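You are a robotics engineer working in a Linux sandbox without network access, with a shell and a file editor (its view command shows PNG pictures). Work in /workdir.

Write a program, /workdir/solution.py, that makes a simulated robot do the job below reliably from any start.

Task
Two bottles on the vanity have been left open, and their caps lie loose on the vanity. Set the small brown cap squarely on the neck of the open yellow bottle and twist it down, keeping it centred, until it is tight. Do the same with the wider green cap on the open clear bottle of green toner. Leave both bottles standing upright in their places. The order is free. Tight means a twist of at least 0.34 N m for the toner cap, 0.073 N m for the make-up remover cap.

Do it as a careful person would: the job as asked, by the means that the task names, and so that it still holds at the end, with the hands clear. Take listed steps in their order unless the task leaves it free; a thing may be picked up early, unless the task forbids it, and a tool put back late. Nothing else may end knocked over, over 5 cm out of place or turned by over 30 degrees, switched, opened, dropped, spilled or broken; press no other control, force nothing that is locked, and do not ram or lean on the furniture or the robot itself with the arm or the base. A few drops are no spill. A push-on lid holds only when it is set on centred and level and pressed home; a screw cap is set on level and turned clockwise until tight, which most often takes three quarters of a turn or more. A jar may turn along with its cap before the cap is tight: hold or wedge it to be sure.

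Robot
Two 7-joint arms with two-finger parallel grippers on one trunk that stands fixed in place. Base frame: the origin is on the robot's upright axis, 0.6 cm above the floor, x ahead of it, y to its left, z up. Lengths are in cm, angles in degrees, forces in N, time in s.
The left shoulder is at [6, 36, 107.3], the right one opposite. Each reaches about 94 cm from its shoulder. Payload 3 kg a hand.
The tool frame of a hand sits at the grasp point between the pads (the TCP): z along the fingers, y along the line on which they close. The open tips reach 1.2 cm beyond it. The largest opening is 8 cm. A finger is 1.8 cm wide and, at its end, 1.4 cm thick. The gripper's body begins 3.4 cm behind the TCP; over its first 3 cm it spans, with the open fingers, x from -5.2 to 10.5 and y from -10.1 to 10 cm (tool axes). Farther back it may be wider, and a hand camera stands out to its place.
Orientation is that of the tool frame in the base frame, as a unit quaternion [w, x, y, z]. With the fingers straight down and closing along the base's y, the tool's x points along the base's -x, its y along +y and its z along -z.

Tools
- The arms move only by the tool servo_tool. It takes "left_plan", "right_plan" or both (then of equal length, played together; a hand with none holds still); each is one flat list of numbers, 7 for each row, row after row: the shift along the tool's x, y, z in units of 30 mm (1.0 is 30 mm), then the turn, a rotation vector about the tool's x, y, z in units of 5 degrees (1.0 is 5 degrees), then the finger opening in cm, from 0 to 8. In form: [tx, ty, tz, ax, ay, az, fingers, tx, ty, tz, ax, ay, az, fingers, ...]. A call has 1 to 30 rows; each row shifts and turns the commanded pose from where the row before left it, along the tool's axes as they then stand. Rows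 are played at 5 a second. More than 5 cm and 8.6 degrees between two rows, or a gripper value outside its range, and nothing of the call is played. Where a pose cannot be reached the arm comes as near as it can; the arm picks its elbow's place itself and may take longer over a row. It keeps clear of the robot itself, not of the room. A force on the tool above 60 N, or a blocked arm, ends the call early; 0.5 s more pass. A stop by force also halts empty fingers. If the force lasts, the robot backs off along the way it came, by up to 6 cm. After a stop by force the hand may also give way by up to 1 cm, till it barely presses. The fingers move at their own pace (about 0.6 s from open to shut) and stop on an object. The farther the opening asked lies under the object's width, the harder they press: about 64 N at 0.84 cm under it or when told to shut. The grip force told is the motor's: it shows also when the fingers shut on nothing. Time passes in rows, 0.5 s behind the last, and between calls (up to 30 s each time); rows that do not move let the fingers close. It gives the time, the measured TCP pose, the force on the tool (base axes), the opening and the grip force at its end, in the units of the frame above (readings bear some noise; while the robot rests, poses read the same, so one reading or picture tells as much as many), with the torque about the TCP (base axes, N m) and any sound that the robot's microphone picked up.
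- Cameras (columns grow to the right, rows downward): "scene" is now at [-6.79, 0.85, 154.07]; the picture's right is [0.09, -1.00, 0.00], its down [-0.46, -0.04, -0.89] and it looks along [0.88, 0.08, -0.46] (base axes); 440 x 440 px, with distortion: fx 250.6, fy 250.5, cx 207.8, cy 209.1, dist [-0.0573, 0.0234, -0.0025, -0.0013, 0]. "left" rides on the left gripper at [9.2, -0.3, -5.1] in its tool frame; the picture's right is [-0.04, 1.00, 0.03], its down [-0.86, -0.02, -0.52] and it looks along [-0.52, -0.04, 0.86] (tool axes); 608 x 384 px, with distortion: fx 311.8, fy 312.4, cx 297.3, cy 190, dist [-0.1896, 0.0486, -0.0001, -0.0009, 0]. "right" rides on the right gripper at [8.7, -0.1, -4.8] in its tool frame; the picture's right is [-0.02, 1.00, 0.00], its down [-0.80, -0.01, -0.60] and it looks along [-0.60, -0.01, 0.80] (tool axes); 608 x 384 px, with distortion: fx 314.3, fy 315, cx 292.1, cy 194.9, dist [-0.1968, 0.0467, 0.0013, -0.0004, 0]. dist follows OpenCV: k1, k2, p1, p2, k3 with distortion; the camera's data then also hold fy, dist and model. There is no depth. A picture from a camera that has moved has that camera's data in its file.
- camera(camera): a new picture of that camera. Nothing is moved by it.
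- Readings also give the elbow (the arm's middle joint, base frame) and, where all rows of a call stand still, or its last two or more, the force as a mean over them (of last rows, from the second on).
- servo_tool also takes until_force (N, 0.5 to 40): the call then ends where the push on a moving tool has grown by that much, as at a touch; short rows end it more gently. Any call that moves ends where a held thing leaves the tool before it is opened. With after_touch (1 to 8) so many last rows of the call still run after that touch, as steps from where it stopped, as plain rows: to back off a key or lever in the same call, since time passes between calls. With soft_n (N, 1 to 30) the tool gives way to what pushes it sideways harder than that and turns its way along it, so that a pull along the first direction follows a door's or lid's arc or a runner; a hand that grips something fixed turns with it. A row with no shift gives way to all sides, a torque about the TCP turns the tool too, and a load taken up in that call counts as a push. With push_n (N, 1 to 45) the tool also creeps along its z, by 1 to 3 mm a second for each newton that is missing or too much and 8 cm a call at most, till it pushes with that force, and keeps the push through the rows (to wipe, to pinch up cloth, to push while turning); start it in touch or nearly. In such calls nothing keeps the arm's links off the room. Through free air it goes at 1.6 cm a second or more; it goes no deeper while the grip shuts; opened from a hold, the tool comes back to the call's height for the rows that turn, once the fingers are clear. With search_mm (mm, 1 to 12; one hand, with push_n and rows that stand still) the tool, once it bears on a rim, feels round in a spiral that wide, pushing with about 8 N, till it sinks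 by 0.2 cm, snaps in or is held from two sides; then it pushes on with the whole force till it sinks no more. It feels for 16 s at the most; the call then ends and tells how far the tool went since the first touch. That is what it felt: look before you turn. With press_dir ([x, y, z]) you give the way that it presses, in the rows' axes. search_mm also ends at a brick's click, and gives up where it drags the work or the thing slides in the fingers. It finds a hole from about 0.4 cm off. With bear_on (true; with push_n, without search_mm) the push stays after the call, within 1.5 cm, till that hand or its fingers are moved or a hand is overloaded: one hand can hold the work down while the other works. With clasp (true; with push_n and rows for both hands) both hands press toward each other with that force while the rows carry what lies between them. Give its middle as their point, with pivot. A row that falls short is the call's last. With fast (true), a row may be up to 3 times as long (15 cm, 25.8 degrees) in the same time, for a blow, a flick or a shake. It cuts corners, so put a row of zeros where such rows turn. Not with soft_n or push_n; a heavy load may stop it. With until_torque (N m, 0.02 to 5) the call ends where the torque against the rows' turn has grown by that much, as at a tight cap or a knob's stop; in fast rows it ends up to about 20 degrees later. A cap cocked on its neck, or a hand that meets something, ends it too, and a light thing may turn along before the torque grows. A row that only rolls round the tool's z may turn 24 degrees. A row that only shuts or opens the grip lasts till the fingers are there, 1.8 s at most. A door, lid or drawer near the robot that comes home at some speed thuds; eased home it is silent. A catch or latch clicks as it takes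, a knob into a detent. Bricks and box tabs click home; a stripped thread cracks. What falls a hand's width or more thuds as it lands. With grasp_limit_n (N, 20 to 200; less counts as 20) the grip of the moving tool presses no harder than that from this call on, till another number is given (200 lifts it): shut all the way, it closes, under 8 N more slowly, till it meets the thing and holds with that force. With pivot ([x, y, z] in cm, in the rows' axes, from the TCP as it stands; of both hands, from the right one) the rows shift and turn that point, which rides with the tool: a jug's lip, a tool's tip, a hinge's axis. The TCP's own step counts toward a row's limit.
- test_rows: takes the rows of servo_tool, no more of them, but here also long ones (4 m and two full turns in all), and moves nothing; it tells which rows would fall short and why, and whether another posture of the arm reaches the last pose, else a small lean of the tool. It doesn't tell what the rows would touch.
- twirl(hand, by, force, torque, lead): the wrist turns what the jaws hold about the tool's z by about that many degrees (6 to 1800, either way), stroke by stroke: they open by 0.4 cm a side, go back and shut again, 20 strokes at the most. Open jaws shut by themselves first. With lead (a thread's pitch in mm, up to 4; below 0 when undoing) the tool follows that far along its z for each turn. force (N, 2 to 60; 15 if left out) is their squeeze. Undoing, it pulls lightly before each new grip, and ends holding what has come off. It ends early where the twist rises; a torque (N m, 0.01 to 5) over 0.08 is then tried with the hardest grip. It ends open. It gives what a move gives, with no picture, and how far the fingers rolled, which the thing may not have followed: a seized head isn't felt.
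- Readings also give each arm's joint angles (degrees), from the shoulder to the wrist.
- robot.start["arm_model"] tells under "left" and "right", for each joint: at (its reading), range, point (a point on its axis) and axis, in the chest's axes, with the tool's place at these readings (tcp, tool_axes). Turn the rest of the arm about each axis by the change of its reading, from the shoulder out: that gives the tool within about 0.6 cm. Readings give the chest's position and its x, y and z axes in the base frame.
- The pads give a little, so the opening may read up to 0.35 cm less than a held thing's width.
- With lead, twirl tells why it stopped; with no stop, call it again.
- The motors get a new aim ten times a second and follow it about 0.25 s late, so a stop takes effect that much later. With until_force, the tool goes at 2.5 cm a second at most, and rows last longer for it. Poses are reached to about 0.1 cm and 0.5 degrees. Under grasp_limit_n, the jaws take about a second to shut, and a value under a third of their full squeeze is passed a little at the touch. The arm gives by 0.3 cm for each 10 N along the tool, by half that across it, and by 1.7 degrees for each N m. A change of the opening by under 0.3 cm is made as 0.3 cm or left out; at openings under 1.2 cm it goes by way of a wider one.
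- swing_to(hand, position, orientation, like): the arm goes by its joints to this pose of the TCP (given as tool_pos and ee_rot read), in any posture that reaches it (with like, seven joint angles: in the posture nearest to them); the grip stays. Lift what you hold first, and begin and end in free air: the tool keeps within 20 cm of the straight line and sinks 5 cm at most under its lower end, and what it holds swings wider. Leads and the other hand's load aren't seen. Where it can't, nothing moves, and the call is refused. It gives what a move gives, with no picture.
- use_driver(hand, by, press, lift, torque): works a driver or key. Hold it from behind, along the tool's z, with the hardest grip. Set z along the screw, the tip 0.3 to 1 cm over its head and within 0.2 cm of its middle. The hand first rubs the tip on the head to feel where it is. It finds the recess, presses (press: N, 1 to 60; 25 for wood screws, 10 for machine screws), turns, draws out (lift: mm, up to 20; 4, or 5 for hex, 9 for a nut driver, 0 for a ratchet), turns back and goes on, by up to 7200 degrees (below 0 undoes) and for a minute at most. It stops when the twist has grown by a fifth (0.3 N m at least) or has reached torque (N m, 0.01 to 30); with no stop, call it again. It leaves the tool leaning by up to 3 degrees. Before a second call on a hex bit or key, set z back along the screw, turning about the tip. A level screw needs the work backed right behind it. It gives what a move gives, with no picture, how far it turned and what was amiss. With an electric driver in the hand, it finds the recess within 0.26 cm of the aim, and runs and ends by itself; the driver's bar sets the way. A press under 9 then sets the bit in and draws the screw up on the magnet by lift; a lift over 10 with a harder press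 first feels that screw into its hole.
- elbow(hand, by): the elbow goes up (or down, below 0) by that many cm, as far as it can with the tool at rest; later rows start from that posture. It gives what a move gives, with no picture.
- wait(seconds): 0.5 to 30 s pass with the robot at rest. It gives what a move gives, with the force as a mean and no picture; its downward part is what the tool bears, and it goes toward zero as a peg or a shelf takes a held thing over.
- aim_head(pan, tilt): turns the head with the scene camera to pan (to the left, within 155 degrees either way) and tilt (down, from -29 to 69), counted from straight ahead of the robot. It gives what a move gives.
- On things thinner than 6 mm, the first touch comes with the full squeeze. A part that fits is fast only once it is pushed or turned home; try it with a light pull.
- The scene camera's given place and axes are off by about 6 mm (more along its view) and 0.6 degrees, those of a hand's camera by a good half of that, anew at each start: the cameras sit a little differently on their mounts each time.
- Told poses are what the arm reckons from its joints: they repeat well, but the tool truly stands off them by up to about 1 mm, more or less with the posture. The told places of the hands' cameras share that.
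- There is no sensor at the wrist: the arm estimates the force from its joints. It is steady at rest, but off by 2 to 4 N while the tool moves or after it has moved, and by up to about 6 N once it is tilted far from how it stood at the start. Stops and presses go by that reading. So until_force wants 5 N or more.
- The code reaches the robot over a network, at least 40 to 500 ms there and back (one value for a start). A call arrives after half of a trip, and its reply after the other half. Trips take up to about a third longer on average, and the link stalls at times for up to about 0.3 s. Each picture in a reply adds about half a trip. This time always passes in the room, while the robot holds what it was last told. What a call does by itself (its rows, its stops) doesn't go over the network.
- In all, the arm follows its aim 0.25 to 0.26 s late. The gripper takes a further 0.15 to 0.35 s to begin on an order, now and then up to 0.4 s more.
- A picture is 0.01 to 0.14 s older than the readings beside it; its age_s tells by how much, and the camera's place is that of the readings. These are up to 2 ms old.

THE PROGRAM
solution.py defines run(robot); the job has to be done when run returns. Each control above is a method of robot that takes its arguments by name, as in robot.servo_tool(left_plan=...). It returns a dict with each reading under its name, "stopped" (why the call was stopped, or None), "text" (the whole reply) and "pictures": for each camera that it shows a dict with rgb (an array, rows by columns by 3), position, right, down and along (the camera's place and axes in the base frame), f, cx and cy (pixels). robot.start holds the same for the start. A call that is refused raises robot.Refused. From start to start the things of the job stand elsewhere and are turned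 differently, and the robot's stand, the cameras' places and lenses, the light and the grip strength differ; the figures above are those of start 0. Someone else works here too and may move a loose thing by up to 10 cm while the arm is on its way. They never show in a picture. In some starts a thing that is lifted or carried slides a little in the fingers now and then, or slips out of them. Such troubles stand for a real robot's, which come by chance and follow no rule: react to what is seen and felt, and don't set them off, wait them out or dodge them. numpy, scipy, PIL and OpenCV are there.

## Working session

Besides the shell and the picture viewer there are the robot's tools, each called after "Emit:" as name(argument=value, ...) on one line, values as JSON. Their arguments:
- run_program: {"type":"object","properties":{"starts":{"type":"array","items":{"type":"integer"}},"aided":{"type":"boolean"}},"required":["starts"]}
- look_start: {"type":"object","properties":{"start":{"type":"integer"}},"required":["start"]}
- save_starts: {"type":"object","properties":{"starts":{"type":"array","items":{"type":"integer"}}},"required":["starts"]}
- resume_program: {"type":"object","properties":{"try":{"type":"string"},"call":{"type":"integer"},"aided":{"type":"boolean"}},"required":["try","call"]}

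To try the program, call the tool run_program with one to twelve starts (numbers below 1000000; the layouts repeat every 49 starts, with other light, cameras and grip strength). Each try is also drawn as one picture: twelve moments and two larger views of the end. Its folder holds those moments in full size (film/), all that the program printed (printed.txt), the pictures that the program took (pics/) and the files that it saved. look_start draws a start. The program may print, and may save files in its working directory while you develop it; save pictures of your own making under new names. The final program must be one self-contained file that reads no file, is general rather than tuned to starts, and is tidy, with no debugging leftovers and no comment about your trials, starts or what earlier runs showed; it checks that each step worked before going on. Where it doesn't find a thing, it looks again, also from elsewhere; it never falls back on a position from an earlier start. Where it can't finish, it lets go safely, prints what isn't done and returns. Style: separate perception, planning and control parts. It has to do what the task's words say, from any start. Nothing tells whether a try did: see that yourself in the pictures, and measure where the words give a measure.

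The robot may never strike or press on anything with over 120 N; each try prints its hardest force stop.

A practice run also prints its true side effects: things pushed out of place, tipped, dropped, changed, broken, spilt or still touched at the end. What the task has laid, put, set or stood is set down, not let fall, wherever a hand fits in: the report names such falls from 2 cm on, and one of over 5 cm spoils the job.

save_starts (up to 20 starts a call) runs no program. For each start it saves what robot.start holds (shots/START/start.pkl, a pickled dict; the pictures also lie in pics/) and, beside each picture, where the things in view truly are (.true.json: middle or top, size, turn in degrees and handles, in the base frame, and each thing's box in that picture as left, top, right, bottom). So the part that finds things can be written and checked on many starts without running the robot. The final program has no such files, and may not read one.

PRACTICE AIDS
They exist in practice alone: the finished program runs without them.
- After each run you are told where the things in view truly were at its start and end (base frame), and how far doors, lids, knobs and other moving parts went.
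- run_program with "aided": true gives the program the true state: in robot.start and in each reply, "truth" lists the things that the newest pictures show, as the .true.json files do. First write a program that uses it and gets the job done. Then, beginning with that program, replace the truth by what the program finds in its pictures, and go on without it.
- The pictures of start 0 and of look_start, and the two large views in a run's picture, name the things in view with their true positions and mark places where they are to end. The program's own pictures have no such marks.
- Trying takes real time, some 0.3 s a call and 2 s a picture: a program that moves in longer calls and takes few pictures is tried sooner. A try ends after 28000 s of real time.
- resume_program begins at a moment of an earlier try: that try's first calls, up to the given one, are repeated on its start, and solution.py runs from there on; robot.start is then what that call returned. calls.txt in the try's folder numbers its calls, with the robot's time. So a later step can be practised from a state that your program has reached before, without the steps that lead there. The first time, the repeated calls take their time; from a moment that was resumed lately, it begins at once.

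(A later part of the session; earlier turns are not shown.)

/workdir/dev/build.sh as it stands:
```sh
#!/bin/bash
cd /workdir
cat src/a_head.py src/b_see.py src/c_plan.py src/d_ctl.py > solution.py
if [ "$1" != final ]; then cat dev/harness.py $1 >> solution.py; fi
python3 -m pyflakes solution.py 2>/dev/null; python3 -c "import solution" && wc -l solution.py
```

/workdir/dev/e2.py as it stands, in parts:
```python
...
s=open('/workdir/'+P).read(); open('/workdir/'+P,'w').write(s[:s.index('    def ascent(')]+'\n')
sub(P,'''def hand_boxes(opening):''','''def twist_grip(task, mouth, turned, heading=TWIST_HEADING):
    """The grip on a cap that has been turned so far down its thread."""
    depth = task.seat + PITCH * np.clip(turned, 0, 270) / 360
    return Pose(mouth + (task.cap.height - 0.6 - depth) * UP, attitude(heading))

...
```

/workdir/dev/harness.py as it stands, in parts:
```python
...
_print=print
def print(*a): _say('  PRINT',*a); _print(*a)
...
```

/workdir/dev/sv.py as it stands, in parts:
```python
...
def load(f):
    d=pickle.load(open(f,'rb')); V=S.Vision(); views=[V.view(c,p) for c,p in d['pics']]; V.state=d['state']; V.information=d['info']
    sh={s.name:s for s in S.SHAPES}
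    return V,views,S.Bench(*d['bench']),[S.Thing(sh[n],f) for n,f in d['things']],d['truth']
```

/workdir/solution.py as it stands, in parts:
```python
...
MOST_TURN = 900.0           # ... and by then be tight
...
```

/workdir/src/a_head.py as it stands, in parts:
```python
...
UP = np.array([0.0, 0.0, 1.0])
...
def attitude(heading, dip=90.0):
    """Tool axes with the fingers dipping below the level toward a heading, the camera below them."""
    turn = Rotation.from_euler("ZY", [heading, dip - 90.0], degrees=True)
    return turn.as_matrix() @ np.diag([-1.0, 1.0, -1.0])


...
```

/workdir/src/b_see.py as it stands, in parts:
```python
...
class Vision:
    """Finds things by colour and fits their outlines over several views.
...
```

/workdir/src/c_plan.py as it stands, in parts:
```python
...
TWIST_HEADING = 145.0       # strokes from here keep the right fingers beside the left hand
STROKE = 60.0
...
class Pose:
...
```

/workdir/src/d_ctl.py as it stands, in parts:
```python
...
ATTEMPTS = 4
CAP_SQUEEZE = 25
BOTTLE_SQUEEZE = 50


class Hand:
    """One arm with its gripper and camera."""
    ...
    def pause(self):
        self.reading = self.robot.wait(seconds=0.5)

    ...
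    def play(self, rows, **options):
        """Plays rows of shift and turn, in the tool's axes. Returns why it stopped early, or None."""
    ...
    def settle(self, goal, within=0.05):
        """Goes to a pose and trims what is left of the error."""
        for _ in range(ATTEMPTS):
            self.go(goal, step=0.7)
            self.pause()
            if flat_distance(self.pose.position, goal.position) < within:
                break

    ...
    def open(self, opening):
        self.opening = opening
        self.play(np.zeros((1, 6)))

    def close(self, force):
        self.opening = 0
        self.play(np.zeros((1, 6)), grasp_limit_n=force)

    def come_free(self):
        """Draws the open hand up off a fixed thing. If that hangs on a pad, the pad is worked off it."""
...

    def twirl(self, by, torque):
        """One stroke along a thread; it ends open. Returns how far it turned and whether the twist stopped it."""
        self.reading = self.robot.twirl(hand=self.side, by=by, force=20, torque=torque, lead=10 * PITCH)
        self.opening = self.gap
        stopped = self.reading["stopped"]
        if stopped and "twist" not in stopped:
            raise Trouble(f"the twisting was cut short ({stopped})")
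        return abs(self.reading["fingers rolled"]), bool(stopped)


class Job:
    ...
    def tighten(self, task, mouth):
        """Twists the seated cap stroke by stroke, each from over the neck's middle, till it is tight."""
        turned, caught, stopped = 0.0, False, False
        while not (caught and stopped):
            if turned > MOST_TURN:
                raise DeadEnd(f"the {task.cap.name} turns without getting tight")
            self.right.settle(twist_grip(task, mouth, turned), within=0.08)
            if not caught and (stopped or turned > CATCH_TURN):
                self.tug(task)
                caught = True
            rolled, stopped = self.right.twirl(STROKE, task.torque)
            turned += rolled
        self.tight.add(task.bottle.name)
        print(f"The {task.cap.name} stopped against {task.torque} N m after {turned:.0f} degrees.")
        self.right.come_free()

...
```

```bash
cd /workdir; cat > dev/x_d.py <<'EOF'

# ---------------- experiment: the twist that the fingers pass on, by squeeze
def _truth(robot):
    r=robot.camera(camera='right')
    return [(t['name'][6:9],t['yaw'],t['tilt']) for t in r['truth'] if t['name'] in('toner cap','toner bottle')]
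def run(robot):
    v=Vision(); R=Hand(robot,'right',v); R.opening=0
    grip=R.pose
    home=Pose(grip.position-.1*UP,attitude(TWIST_HEADING))
    for i in range(2):
        if i: R.settle(home,within=.08)
        rolled,st=R.twirl(STROKE,.55)
        _print(i,rolled,st,R.reading['strokes'],_truth(robot))
    for f in (20,25,40,200):
        R.settle(home,within=.08)
        R.close(f); R.pause(); r=R.reading
        _print('F',f,r['right_finger_force'],R.gap,'Tz',r['right_wrist_torque'][2],r['left_wrist_torque'][2])
        out=[]
        for k in range(6):
            st=R.play([[0,0,0,0,0,.5]]*2); a=R.reading['right_wrist_torque'][2]
            R.pause(); r=R.reading
            out.append((a,r['right_wrist_torque'][2],r['left_wrist_torque'][2]))
            if abs(a)>.65: break
        _print('  ',out,_truth(robot))
        R.open(6.0)
EOF
dev/build.sh dev/x_d.py
```

```text
1361 solution.py
```

Emit:
resume_program(try="029_start649", call=136, aided=true)

```text
start 649: the program ran to its end; ended at 288 s after 70 calls; force stops 0; side effects: toner is still touched; picture: runs/031_start649/film.png
truly, at the start (base frame, cm): make-up remover bottle middle [79.7, 16.7, 94.1], turned 18.0 degrees; toner bottle middle [61.2, 13.1, 94.9], turned -95.0 degrees; make-up remover cap middle [61.8, -6.4, 87.7], turned -83.0 degrees; emery board middle [87.0, 13.0, 116.7], turned 98.0 degrees; toner cap middle [54.8, 3.5, 87.8], turned -84.0 degrees; lip gloss middle [92.0, 13.9, 119.5], turned -83.0 degrees; blush compact lid middle [89.0, 11.7, 106.9], turned to -0.0 degrees (shut 0.0, open 125.0); lip gloss middle [89.8, 9.2, 119.5], turned -83.0 degrees; blush compact middle [89.0, 11.7, 106.1], turned -87.0 degrees; lipstick cap middle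 [90.3, -1.6, 119.4], turned -113.0 degrees; mascara middle [91.1, -3.6, 120.2], turned -83.0 degrees; blush compact lid middle [89.0, 11.6, 105.3], turned to -0.0 degrees (shut 0.0, open 125.0); eye pencil middle [94.1, 15.4, 122.1], turned -83.0 degrees; eye pencil middle [67.9, -0.6, 87.0], turned -1.0 degrees; lipstick middle [90.2, -1.6, 117.7], turned -113.0 degrees; mascara middle [91.4, 12.3, 110.2], turned 7.0 degrees
truly, at the end (base frame, cm): toner bottle middle [54.8, 13.6, 94.9], turned -96.0 degrees; toner cap middle [54.8, 13.6, 102.1], turned 56.0 degrees; tweezers middle [65.5, 7.1, 87.0], turned -149.0 degrees; tweezers arm middle [65.7, 6.7, 87.0], turned to -0.0 degrees (shut 0.0, open 5.0); tweezers middle [64.9, 3.7, 87.0], turned -147.0 degrees; tweezers arm middle [65.2, 3.3, 87.0], turned to -0.0 degrees (shut 0.0, open 5.0); eye pencil middle [67.9, -0.6, 87.0], turned -1.0 degrees; make-up remover cap middle [61.8, -6.4, 87.7], turned -83.0 degrees; eye pencil middle [76.2, 5.6, 87.0], turned -169.0 degrees; lip pencil middle [75.9, 4.4, 87.0], turned -171.0 degrees; eyeshadow brush middle [77.5, 3.0, 87.0], turned 5.0 degrees; powder brush middle [74.8, -2.6, 88.0], turned 13.0 degrees; woven vinyl mat middle [80.3, 5.4, 86.4], turned -83.0 degrees; tail comb middle [74.2, -7.0, 86.8], turned -174.0 degrees; lip pencil middle [86.7, 8.0, 93.6], turned -82.0 degrees; blush compact middle [89.0, 11.6, 104.5], turned -83.0 degrees
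truly, parts that move: blush compact lid turns from 0 (shut) to 125 (open) degrees: -0 at the start, -0 to -0 on the way, -0 at the end; blush compact lid turns from 0 (shut) to 125 (open) degrees: -0 at the start, -0 to -0 on the way, -0 at the end; tweezers arm turns from 0 (shut) to 5 (open) degrees: -0 at the start, -0 to -0 on the way, -0 at the end; tweezers arm turns from 0 (shut) to 5 (open) degrees: -0 at the start, -0 to -0 on the way, -0 at the end
0 60.0 False 1 [('bot', -95.0, 0), ('cap', 87.0, 0)]
1 60.0 False 1 [('bot', -95.0, 0), ('cap', 57.0, 0)]
F 20 19.7 3.96 Tz -0.07 0.08
   [(0.15, 0.22, -0.13), (0.49, 0.47, -0.39), (0.58, 0.54, -0.34), (0.6, 0.59, -0.36), (0.57, 0.54, -0.37), (0.32, 0.29, -0.36)] [('bot', -96.0, 0), ('cap', 56.0, 0)]
F 25 25.7 3.94 Tz 0.01 0.0
   [(0.15, 0.31, -0.17), (0.46, 0.44, -0.35), (0.46, 0.44, -0.45), (0.4, 0.38, -0.46), (0.52, 0.5, -0.39), (0.38, 0.38, -0.35)] [('bot', -96.0, 0), ('cap', 55.0, 0)]
F 40 37.1 3.89 Tz 0.07 0.13
   [(0.27, 0.35, -0.14), (0.6, 0.61, -0.28), (0.7, 0.69, -0.39)] [('bot', -96.0, 0), ('cap', 55.0, 0)]
F 200 64.0 3.86 Tz -0.03 0.16
   [(0.14, 0.25, -0.05), (0.49, 0.51, -0.31), (0.69, 0.69, -0.53)] [('bot', -97.0, 0), ('cap', 54.0, 0)]
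```

```bash
cd /workdir; dev/build.sh final; cat runs/031_start649/printed.txt; grep -h "'by'" runs/02[0-2]*/trace.txt | grep -o "{'fingers rolled.*" | sed "s/'fingers rolled': [0-9.]*, //" | sort | uniq -c | sort -rn | head -20
```

```text
1269 solution.py
0 60.0 False 1 [('bot', -95.0, 0), ('cap', 87.0, 0)]
1 60.0 False 1 [('bot', -95.0, 0), ('cap', 57.0, 0)]
F 20 19.7 3.96 Tz -0.07 0.08
   [(0.15, 0.22, -0.13), (0.49, 0.47, -0.39), (0.58, 0.54, -0.34), (0.6, 0.59, -0.36), (0.57, 0.54, -0.37), (0.32, 0.29, -0.36)] [('bot', -96.0, 0), ('cap', 56.0, 0)]
F 25 25.7 3.94 Tz 0.01 0.0
   [(0.15, 0.31, -0.17), (0.46, 0.44, -0.35), (0.46, 0.44, -0.45), (0.4, 0.38, -0.46), (0.52, 0.5, -0.39), (0.38, 0.38, -0.35)] [('bot', -96.0, 0), ('cap', 55.0, 0)]
F 40 37.1 3.89 Tz 0.07 0.13
   [(0.27, 0.35, -0.14), (0.6, 0.61, -0.28), (0.7, 0.69, -0.39)] [('bot', -96.0, 0), ('cap', 55.0, 0)]
F 200 64.0 3.86 Tz -0.03 0.16
   [(0.14, 0.25, -0.05), (0.49, 0.51, -0.31), (0.69, 0.69, -0.53)] [('bot', -97.0, 0), ('cap', 54.0, 0)]grep: runs/02[0-2]*/trace.txt: No such file or directory
```

```bash
cd /workdir; cat > dev/x_d.py <<'EOF'

# ---------------- experiment: does the grip limit hold back twirl's hard try?
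def _truth(robot):
    r=robot.camera(camera='right')
    return [(t['name'][6:9],t['yaw'],t['tilt']) for t in r['truth'] if t['name'] in('toner cap','toner bottle')]
def run(robot):
    v=Vision(); R=Hand(robot,'right',v); R.opening=0
    grip=R.pose
    home=Pose(grip.position-.1*UP,attitude(TWIST_HEADING))
    R.twirl(STROKE,.55)
    for limit,force in ((45,20),(45,20),(25,20),(25,40),(45,40),(200,20),(45,20)):
        R.settle(home,within=.08)
        R.play(np.zeros((1,6)),grasp_limit_n=limit); t=R.reading['t']
        r=R.reading=robot.twirl(hand='right',by=60,force=force,torque=.55,lead=4); R.opening=R.gap
        _print(limit,force,round(r['t']-t,1),r['stopped'],{a:b for a,b in r.items() if b and not a.startswith(('left','right','chest','head','stop')) and a not in('text','t','truth','pictures')},R.gap,_truth(robot))
EOF
dev/build.sh dev/x_d.py
```

```text
1351 solution.py
```

Emit:
resume_program(try="029_start649", call=136, aided=true)

```text
start 649: the program ran to its end; ended at 335 s after 38 calls; force stops 0; side effects: toner is still touched; picture: runs/032_start649/film.png
truly, at the start (base frame, cm): make-up remover bottle middle [79.7, 16.7, 94.1], turned 18.0 degrees; toner bottle middle [61.2, 13.1, 94.9], turned -95.0 degrees; make-up remover cap middle [61.8, -6.4, 87.7], turned -83.0 degrees; emery board middle [87.0, 13.0, 116.7], turned 98.0 degrees; toner cap middle [54.8, 3.5, 87.8], turned -84.0 degrees; lip gloss middle [92.0, 13.9, 119.5], turned -83.0 degrees; blush compact lid middle [89.0, 11.7, 106.9], turned to -0.0 degrees (shut 0.0, open 125.0); lip gloss middle [89.8, 9.2, 119.5], turned -83.0 degrees; blush compact middle [89.0, 11.7, 106.1], turned -87.0 degrees; lipstick cap middle [90.3, -1.6, 119.4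], turned -113.0 degrees; mascara middle [91.1, -3.6, 120.2], turned -83.0 degrees; blush compact lid middle [89.0, 11.6, 105.3], turned to -0.0 degrees (shut 0.0, open 125.0); eye pencil middle [94.1, 15.4, 122.1], turned -83.0 degrees; eye pencil middle [67.9, -0.6, 87.0], turned -1.0 degrees; lipstick middle [90.2, -1.6, 117.7], turned -113.0 degrees; mascara middle [91.4, 12.3, 110.2], turned 7.0 degrees
truly, at the end (base frame, cm): make-up remover bottle middle [79.7, 16.7, 94.1], turned 18.0 degrees; toner bottle middle [54.7, 13.8, 94.9], turned -99.0 degrees; toner cap middle [54.9, 13.5, 102.1], turned 54.0 degrees; tweezers middle [65.5, 7.1, 87.0], turned -149.0 degrees; tweezers arm middle [65.7, 6.7, 87.0], turned to -0.0 degrees (shut 0.0, open 5.0); tweezers middle [64.9, 3.7, 87.0], turned -147.0 degrees; tweezers arm middle [65.2, 3.3, 87.0], turned to -0.0 degrees (shut 0.0, open 5.0); eye pencil middle [67.9, -0.6, 87.0], turned -1.0 degrees; make-up remover cap middle [61.8, -6.4, 87.7], turned -83.0 degrees; eye pencil middle [76.2, 5.6, 87.0], turned -169.0 degrees; lip pencil middle [75.9, 4.4, 87.0], turned -171.0 degrees; eyeshadow brush middle [77.5, 3.0, 87.0], turned 5.0 degrees; powder brush middle [74.8, -2.6, 88.0], turned 13.0 degrees; woven vinyl mat middle [80.3, 5.4, 86.4], turned -83.0 degrees; tail comb middle [74.2, -7.0, 86.8], turned -174.0 degrees; lip pencil middle [86.7, 8.0, 93.6], turned -82.0 degrees
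truly, parts that move: blush compact lid turns from 0 (shut) to 125 (open) degrees: -0 at the start, -0 to -0 on the way, -0 at the end; blush compact lid turns from 0 (shut) to 125 (open) degrees: -0 at the start, -0 to -0 on the way, -0 at the end; tweezers arm turns from 0 (shut) to 5 (open) degrees: -0 at the start, -0 to -0 on the way, -0 at the end; tweezers arm turns from 0 (shut) to 5 (open) degrees: -0 at the start, -0 to -0 on the way, -0 at the end
45 20 16.1 the twist at the wrist rose to the torque asked for {'fingers rolled': 37.0, 'strokes': 2} 6.05 [('bot', -96.0, 0), ('cap', 58.0, 0)]
45 20 17.4 the twist at the wrist rose to the torque asked for {'fingers rolled': 41.0, 'strokes': 2} 6.0 [('bot', -97.0, 1), ('cap', 56.0, 1)]
25 20 9.2 None {'fingers rolled': 60.0, 'strokes': 1} 6.0 [('bot', -98.0, 1), ('cap', 54.0, 1)]
25 40 13.9 the twist at the wrist rose to the torque asked for {'fingers rolled': 7.0, 'strokes': 2} 5.96 [('bot', -98.0, 2), ('cap', 56.0, 2)]
45 40 14.0 the twist at the wrist rose to the torque asked for {'fingers rolled': 8.0, 'strokes': 2} 5.93 [('bot', -99.0, 2), ('cap', 54.0, 2)]
200 20 8.8 None {'fingers rolled': 60.0, 'strokes': 1} 6.01 [('bot', -99.0, 2), ('cap', 53.0, 2)]
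45 20 18.2 the twist at the wrist rose to the torque asked for {'fingers rolled': 42.0, 'strokes': 2} 6.0 [('bot', -99.0, 2), ('cap', 54.0, 2)]
```

```bash
cd /workdir; dev/build.sh final; cat runs/032_start649/printed.txt; ls runs | tr '\n' ' '; find . -name "trace.txt" | head -3; find . -name "log.pkl" | wc -l; cat dev/lg.py dev/stuck.py
```

```text
1269 solution.py
45 20 16.1 the twist at the wrist rose to the torque asked for {'fingers rolled': 37.0, 'strokes': 2} 6.05 [('bot', -96.0, 0), ('cap', 58.0, 0)]
45 20 17.4 the twist at the wrist rose to the torque asked for {'fingers rolled': 41.0, 'strokes': 2} 6.0 [('bot', -97.0, 1), ('cap', 56.0, 1)]
25 20 9.2 None {'fingers rolled': 60.0, 'strokes': 1} 6.0 [('bot', -98.0, 1), ('cap', 54.0, 1)]
25 40 13.9 the twist at the wrist rose to the torque asked for {'fingers rolled': 7.0, 'strokes': 2} 5.96 [('bot', -98.0, 2), ('cap', 56.0, 2)]
45 40 14.0 the twist at the wrist rose to the torque asked for {'fingers rolled': 8.0, 'strokes': 2} 5.93 [('bot', -99.0, 2), ('cap', 54.0, 2)]
200 20 8.8 None {'fingers rolled': 60.0, 'strokes': 1} 6.01 [('bot', -99.0, 2), ('cap', 53.0, 2)]
45 20 18.2 the twist at the wrist rose to the torque asked for {'fingers rolled': 42.0, 'strokes': 2} 6.0 [('bot', -99.0, 2), ('cap', 54.0, 2)]
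003_start0 004_start0 005_start0 006_start0 007_start0 008_start0 009_start0 010_start1 010_start10 010_start11 010_start12 010_start2 010_start3 010_start4 010_start5 010_start6 010_start7 010_start8 010_start9 011_start13 011_start14 011_start17 011_start22 011_start23 011_start26 011_start28 011_start30 012_start14 013_start14 014_start0 014_start14 014_start26 015_start16 015_start20 015_start24 015_start29 015_start3 015_start31 015_start53 015_start62 015_start72 015_start77 015_start79 015_start84 016_start1 016_start10 016_start11 016_start2 016_start4 016_start5 016_start6 016_start62 016_start7 016_start8 016_start84 016_start9 017_start12 017_start14 017_start15 017_start18 017_start19 017_start21 017_start25 017_start27 017_start32 017_start33 017_start34 017_start66 018_start1 018_start2 018_start3 018_start4 018_start5 018_start7 018_start8 018_start9 019_start4 020_start34 021_start34 022_start34 023_start4 024_start4 025_start36 025_start37 025_start38 025_start39 025_start40 025_start41 025_start42 025_start43 025_start44 025_start45 026_start46 026_start47 026_start48 027_start46 028_start46 029_start1107 029_start1213 029_start1340 029_start1441 029_start238 029_start301 029_start417 029_start523 029_start649 029_start764 029_start879 029_start982 030_start649 031_start649 032_start649 ./runs/010_start5/trace.txt
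./runs/012_start14/trace.txt
./runs/016_start8/trace.txt
76
import pickle,glob,sys,numpy as np
from PIL import Image
def load(run):
    d='/workdir/runs/'+run; L=pickle.load(open(d+'/log.pkl','rb'))
    fs=sorted([f for f in glob.glob(d+'/pics/*.png') if '/000_' not in f],key=lambda f:int(f.split('/')[-1].split('_')[0]))
    idx=[i for i,l in enumerate(L) if l[0]=='camera']
    return L,dict(zip(idx,fs))
def pic(L,F,i,cam=None):
    i=min(k for k in F if k>=i and (cam is None or L[k][1]['camera']==cam))
    c=L[i][1]['camera']; return c,dict(L[i][2]['pictures'][c],rgb=np.array(Image.open(F[i]).convert('RGB')))
if __name__=='__main__':
    from mont import mont
    # lg.py cols scale run:i,i,i ...
    ims=[]
    for a in sys.argv[3:]:
        r,ii=a.split(':'); L,F=load(r)
        ims+=[pic(L,F,int(i.strip('lr')),{'l':'left','r':'right'}.get(i[-1]))[1]['rgb'] for i in ii.split(',')]
    mont(ims,'/workdir/dev/a.png',int(sys.argv[1]),float(sys.argv[2]))
import pickle,numpy as np,glob,sys
np.set_printoptions(suppress=True,precision=2,linewidth=220)
from scipy.spatial.transform import Rotation as R
def hd(r):
    w,x,y,z=r['right_ee_rot']; A=R.from_quat([x,y,z,w]).as_matrix(); return np.degrees(np.arctan2(-A[1,0],-A[0,0]))
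n=0;m=0; rows=[]
for f in sorted(glob.glob('runs/%s*/log.pkl'%(sys.argv[1] if len(sys.argv)>1 else ''))):
    L=[e for e in pickle.load(open(f,'rb')) if len(e)==3 and 'left_tool_pos' in e[2]]
    for i,(k,kw,r) in enumerate(L):
        if k=='twirl':
            F=np.array(r['right_wrist_force']); d=np.array(r['left_tool_pos'])-L[i-1][2]['left_tool_pos']
            if r['stopped']:
                n+=1; rows.append((f[5:-8],kw['torque'],np.linalg.norm(F[:2]),np.linalg.norm(d[:2]),r['right_tool_pos'][2]-r['left_tool_pos'][2],r['fingers rolled'],r['strokes'],hd(r),r['t']-L[i-1][2]['t']))
            if np.linalg.norm(F[:2])>4.5 or np.linalg.norm(d[:2])>0.3:
                m+=1
                print(f[5:-8],i,kw['torque'],bool(r['stopped']),'F',F,'dL',d,'gap',r['right_finger_gap'],'hd %.0f'%hd(r),r['fingers rolled'],r['strokes'],'dz %.2f'%(r['right_tool_pos'][2]-r['left_tool_pos'][2]))
                for j in range(i+1,min(i+3,len(L))):
                    q=L[j][2]
                    print('      ',L[j][0],np.array(q['right_tool_pos'])-r['right_tool_pos'],np.array(q['right_wrist_force']),np.array(q['left_tool_pos'])-r['left_tool_pos'],(q['stopped'] or '')[:30])
print(n,m)
for t in (0.55,0.25):
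    g=np.array([r[2:] for r in rows if r[1]==t]); print(t,len(g)); print(np.percentile(g,[0,10,50,90,100],axis=0))
```

```bash
cd /workdir; python3 dev/stuck.py 01 | tail -60; python3 - <<'EOF'
import pickle,glob,collections
c=collections.Counter()
for f in sorted(glob.glob('runs/*/log.pkl')):
    for e in pickle.load(open(f,'rb')):
        if len(e)==3 and e[0]=='twirl':
            c[(e[1].get('torque'),e[1].get('force'),e[2].get('strokes'),bool(e[2]['stopped']))]+=1
for k in sorted(c,key=str): print(k,c[k])
EOF
```

```text
016_start9 74 0.55 False F [-3.   4.5  7.1] dL [0.13 0.03 0.  ] gap 5.99 hd 85 60.0 1 dz 7.14
       wait [0. 0. 0.] [-3.   4.5  7.1] [0. 0. 0.] 
       servo_tool [ 1.1  -0.35 -2.08] [-0.6  1.8  1.2] [-0.1   0.05  0.  ] 
017_start34 197 0.25 False F [ 8.4 -1.5 -0.4] dL [ 0.07  0.35 -0.03] gap 3.8 hd 85 60.0 1 dz 5.51
       servo_tool [-0.62  0.3   0.37] [ 1.6 -2.5 -1.6] [ 0.21  0.08 -0.03] 
       wait [-0.61  0.29  0.27] [ 1.7 -2.  -1.3] [ 0.21  0.08 -0.03] 
018_start4 170 0.55 True F [10.6  6.2 -2.2] dL [-0.38 -0.54  0.03] gap 5.85 hd 141 31.0 2 dz 4.86
       wait [0.   0.01 0.  ] [10.5  6.2 -2.2] [0. 0. 0.] 
       servo_tool [ 0.28 -0.32  2.77] [ 0.1 -0.8  1.5] [ 0.25 -0.38  2.32] stopped in row 6 (right hand):
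84 3
0.55 42
[[  0.2    0.     4.86   2.     1.   111.03  14.6 ]
 [  0.63   0.     4.96  17.4    2.   121.55  14.71]
 [  1.21   0.     5.09  32.     2.   135.59  15.5 ]
 [  2.51   0.01   5.25  41.5    2.   139.29  16.76]
 [ 12.28   0.66   5.41  48.     2.   140.99  19.  ]]
0.25 42
[[  0.28   0.     5.3    2.     2.   110.11  13.6 ]
 [  0.42   0.     5.38  22.     2.   113.9   13.81]
 [  1.17   0.     5.53  34.5    2.   135.36  14.6 ]
 [  2.28   0.01   5.67  41.6    2.   138.59  15.19]
 [  3.99   0.01   6.01  48.     2.   139.65  16.1 ]]
(0.25, 20, 1, False) 172
(0.25, 20, 2, False) 1
(0.25, 20, 2, True) 42
(0.55, 20, 1, False) 179
(0.55, 20, 1, True) 1
(0.55, 20, 2, False) 5
(0.55, 20, 2, True) 41
(0.55, 20, 3, False) 2
```

```bash
cd /workdir; python3 - <<'EOF'
p='src/d_ctl.py'; s=open(p).read()
def sub(a,b):
    global s
    assert s.count(a)==1,(a,s.count(a)); s=s.replace(a,b)
sub("""CAP_SQUEEZE = 25
BOTTLE_SQUEEZE = 50
""","""CAP_SQUEEZE = 25
THREADING_SQUEEZE = 20      # while a cap finds its thread
TIGHTENING_SQUEEZE = 40     # so that the pads do not slide round a cap before it is tight
BOTTLE_SQUEEZE = 50
""")
sub("def twirl(self, by, torque):","def twirl(self, by, squeeze, torque):")
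sub("force=20, torque=torque","force=squeeze, torque=torque")
sub("""            if turned > MOST_TURN:
""","""            if turned > MOST_TURN:
                self.right.come_free()
""")
sub("""            rolled, stopped = self.right.twirl(STROKE, task.torque)
""","""            squeeze = TIGHTENING_SQUEEZE if caught else THREADING_SQUEEZE
            rolled, stopped = self.right.twirl(STROKE, squeeze, task.torque)
""")
open(p,'w').write(s)
EOF
dev/build.sh final; diff dev/final_v2.py solution.py; md5sum solution.py
```

```text
1273 solution.py
787a788,789
> THREADING_SQUEEZE = 20      # while a cap finds its thread
> TIGHTENING_SQUEEZE = 40     # so that the pads do not slide round a cap before it is tight
900c902
<     def twirl(self, by, torque):
---
>     def twirl(self, by, squeeze, torque):
902c904
<         self.reading = self.robot.twirl(hand=self.side, by=by, force=20, torque=torque, lead=10 * PITCH)
---
>         self.reading = self.robot.twirl(hand=self.side, by=by, force=squeeze, torque=torque, lead=10 * PITCH)
1250a1253
>                 self.right.come_free()
1256c1259,1260
<             rolled, stopped = self.right.twirl(STROKE, task.torque)
---
>             squeeze = TIGHTENING_SQUEEZE if caught else THREADING_SQUEEZE
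>             rolled, stopped = self.right.twirl(STROKE, squeeze, task.torque)
d630a416715b2579e2aa26f768dbad17  solution.py
```

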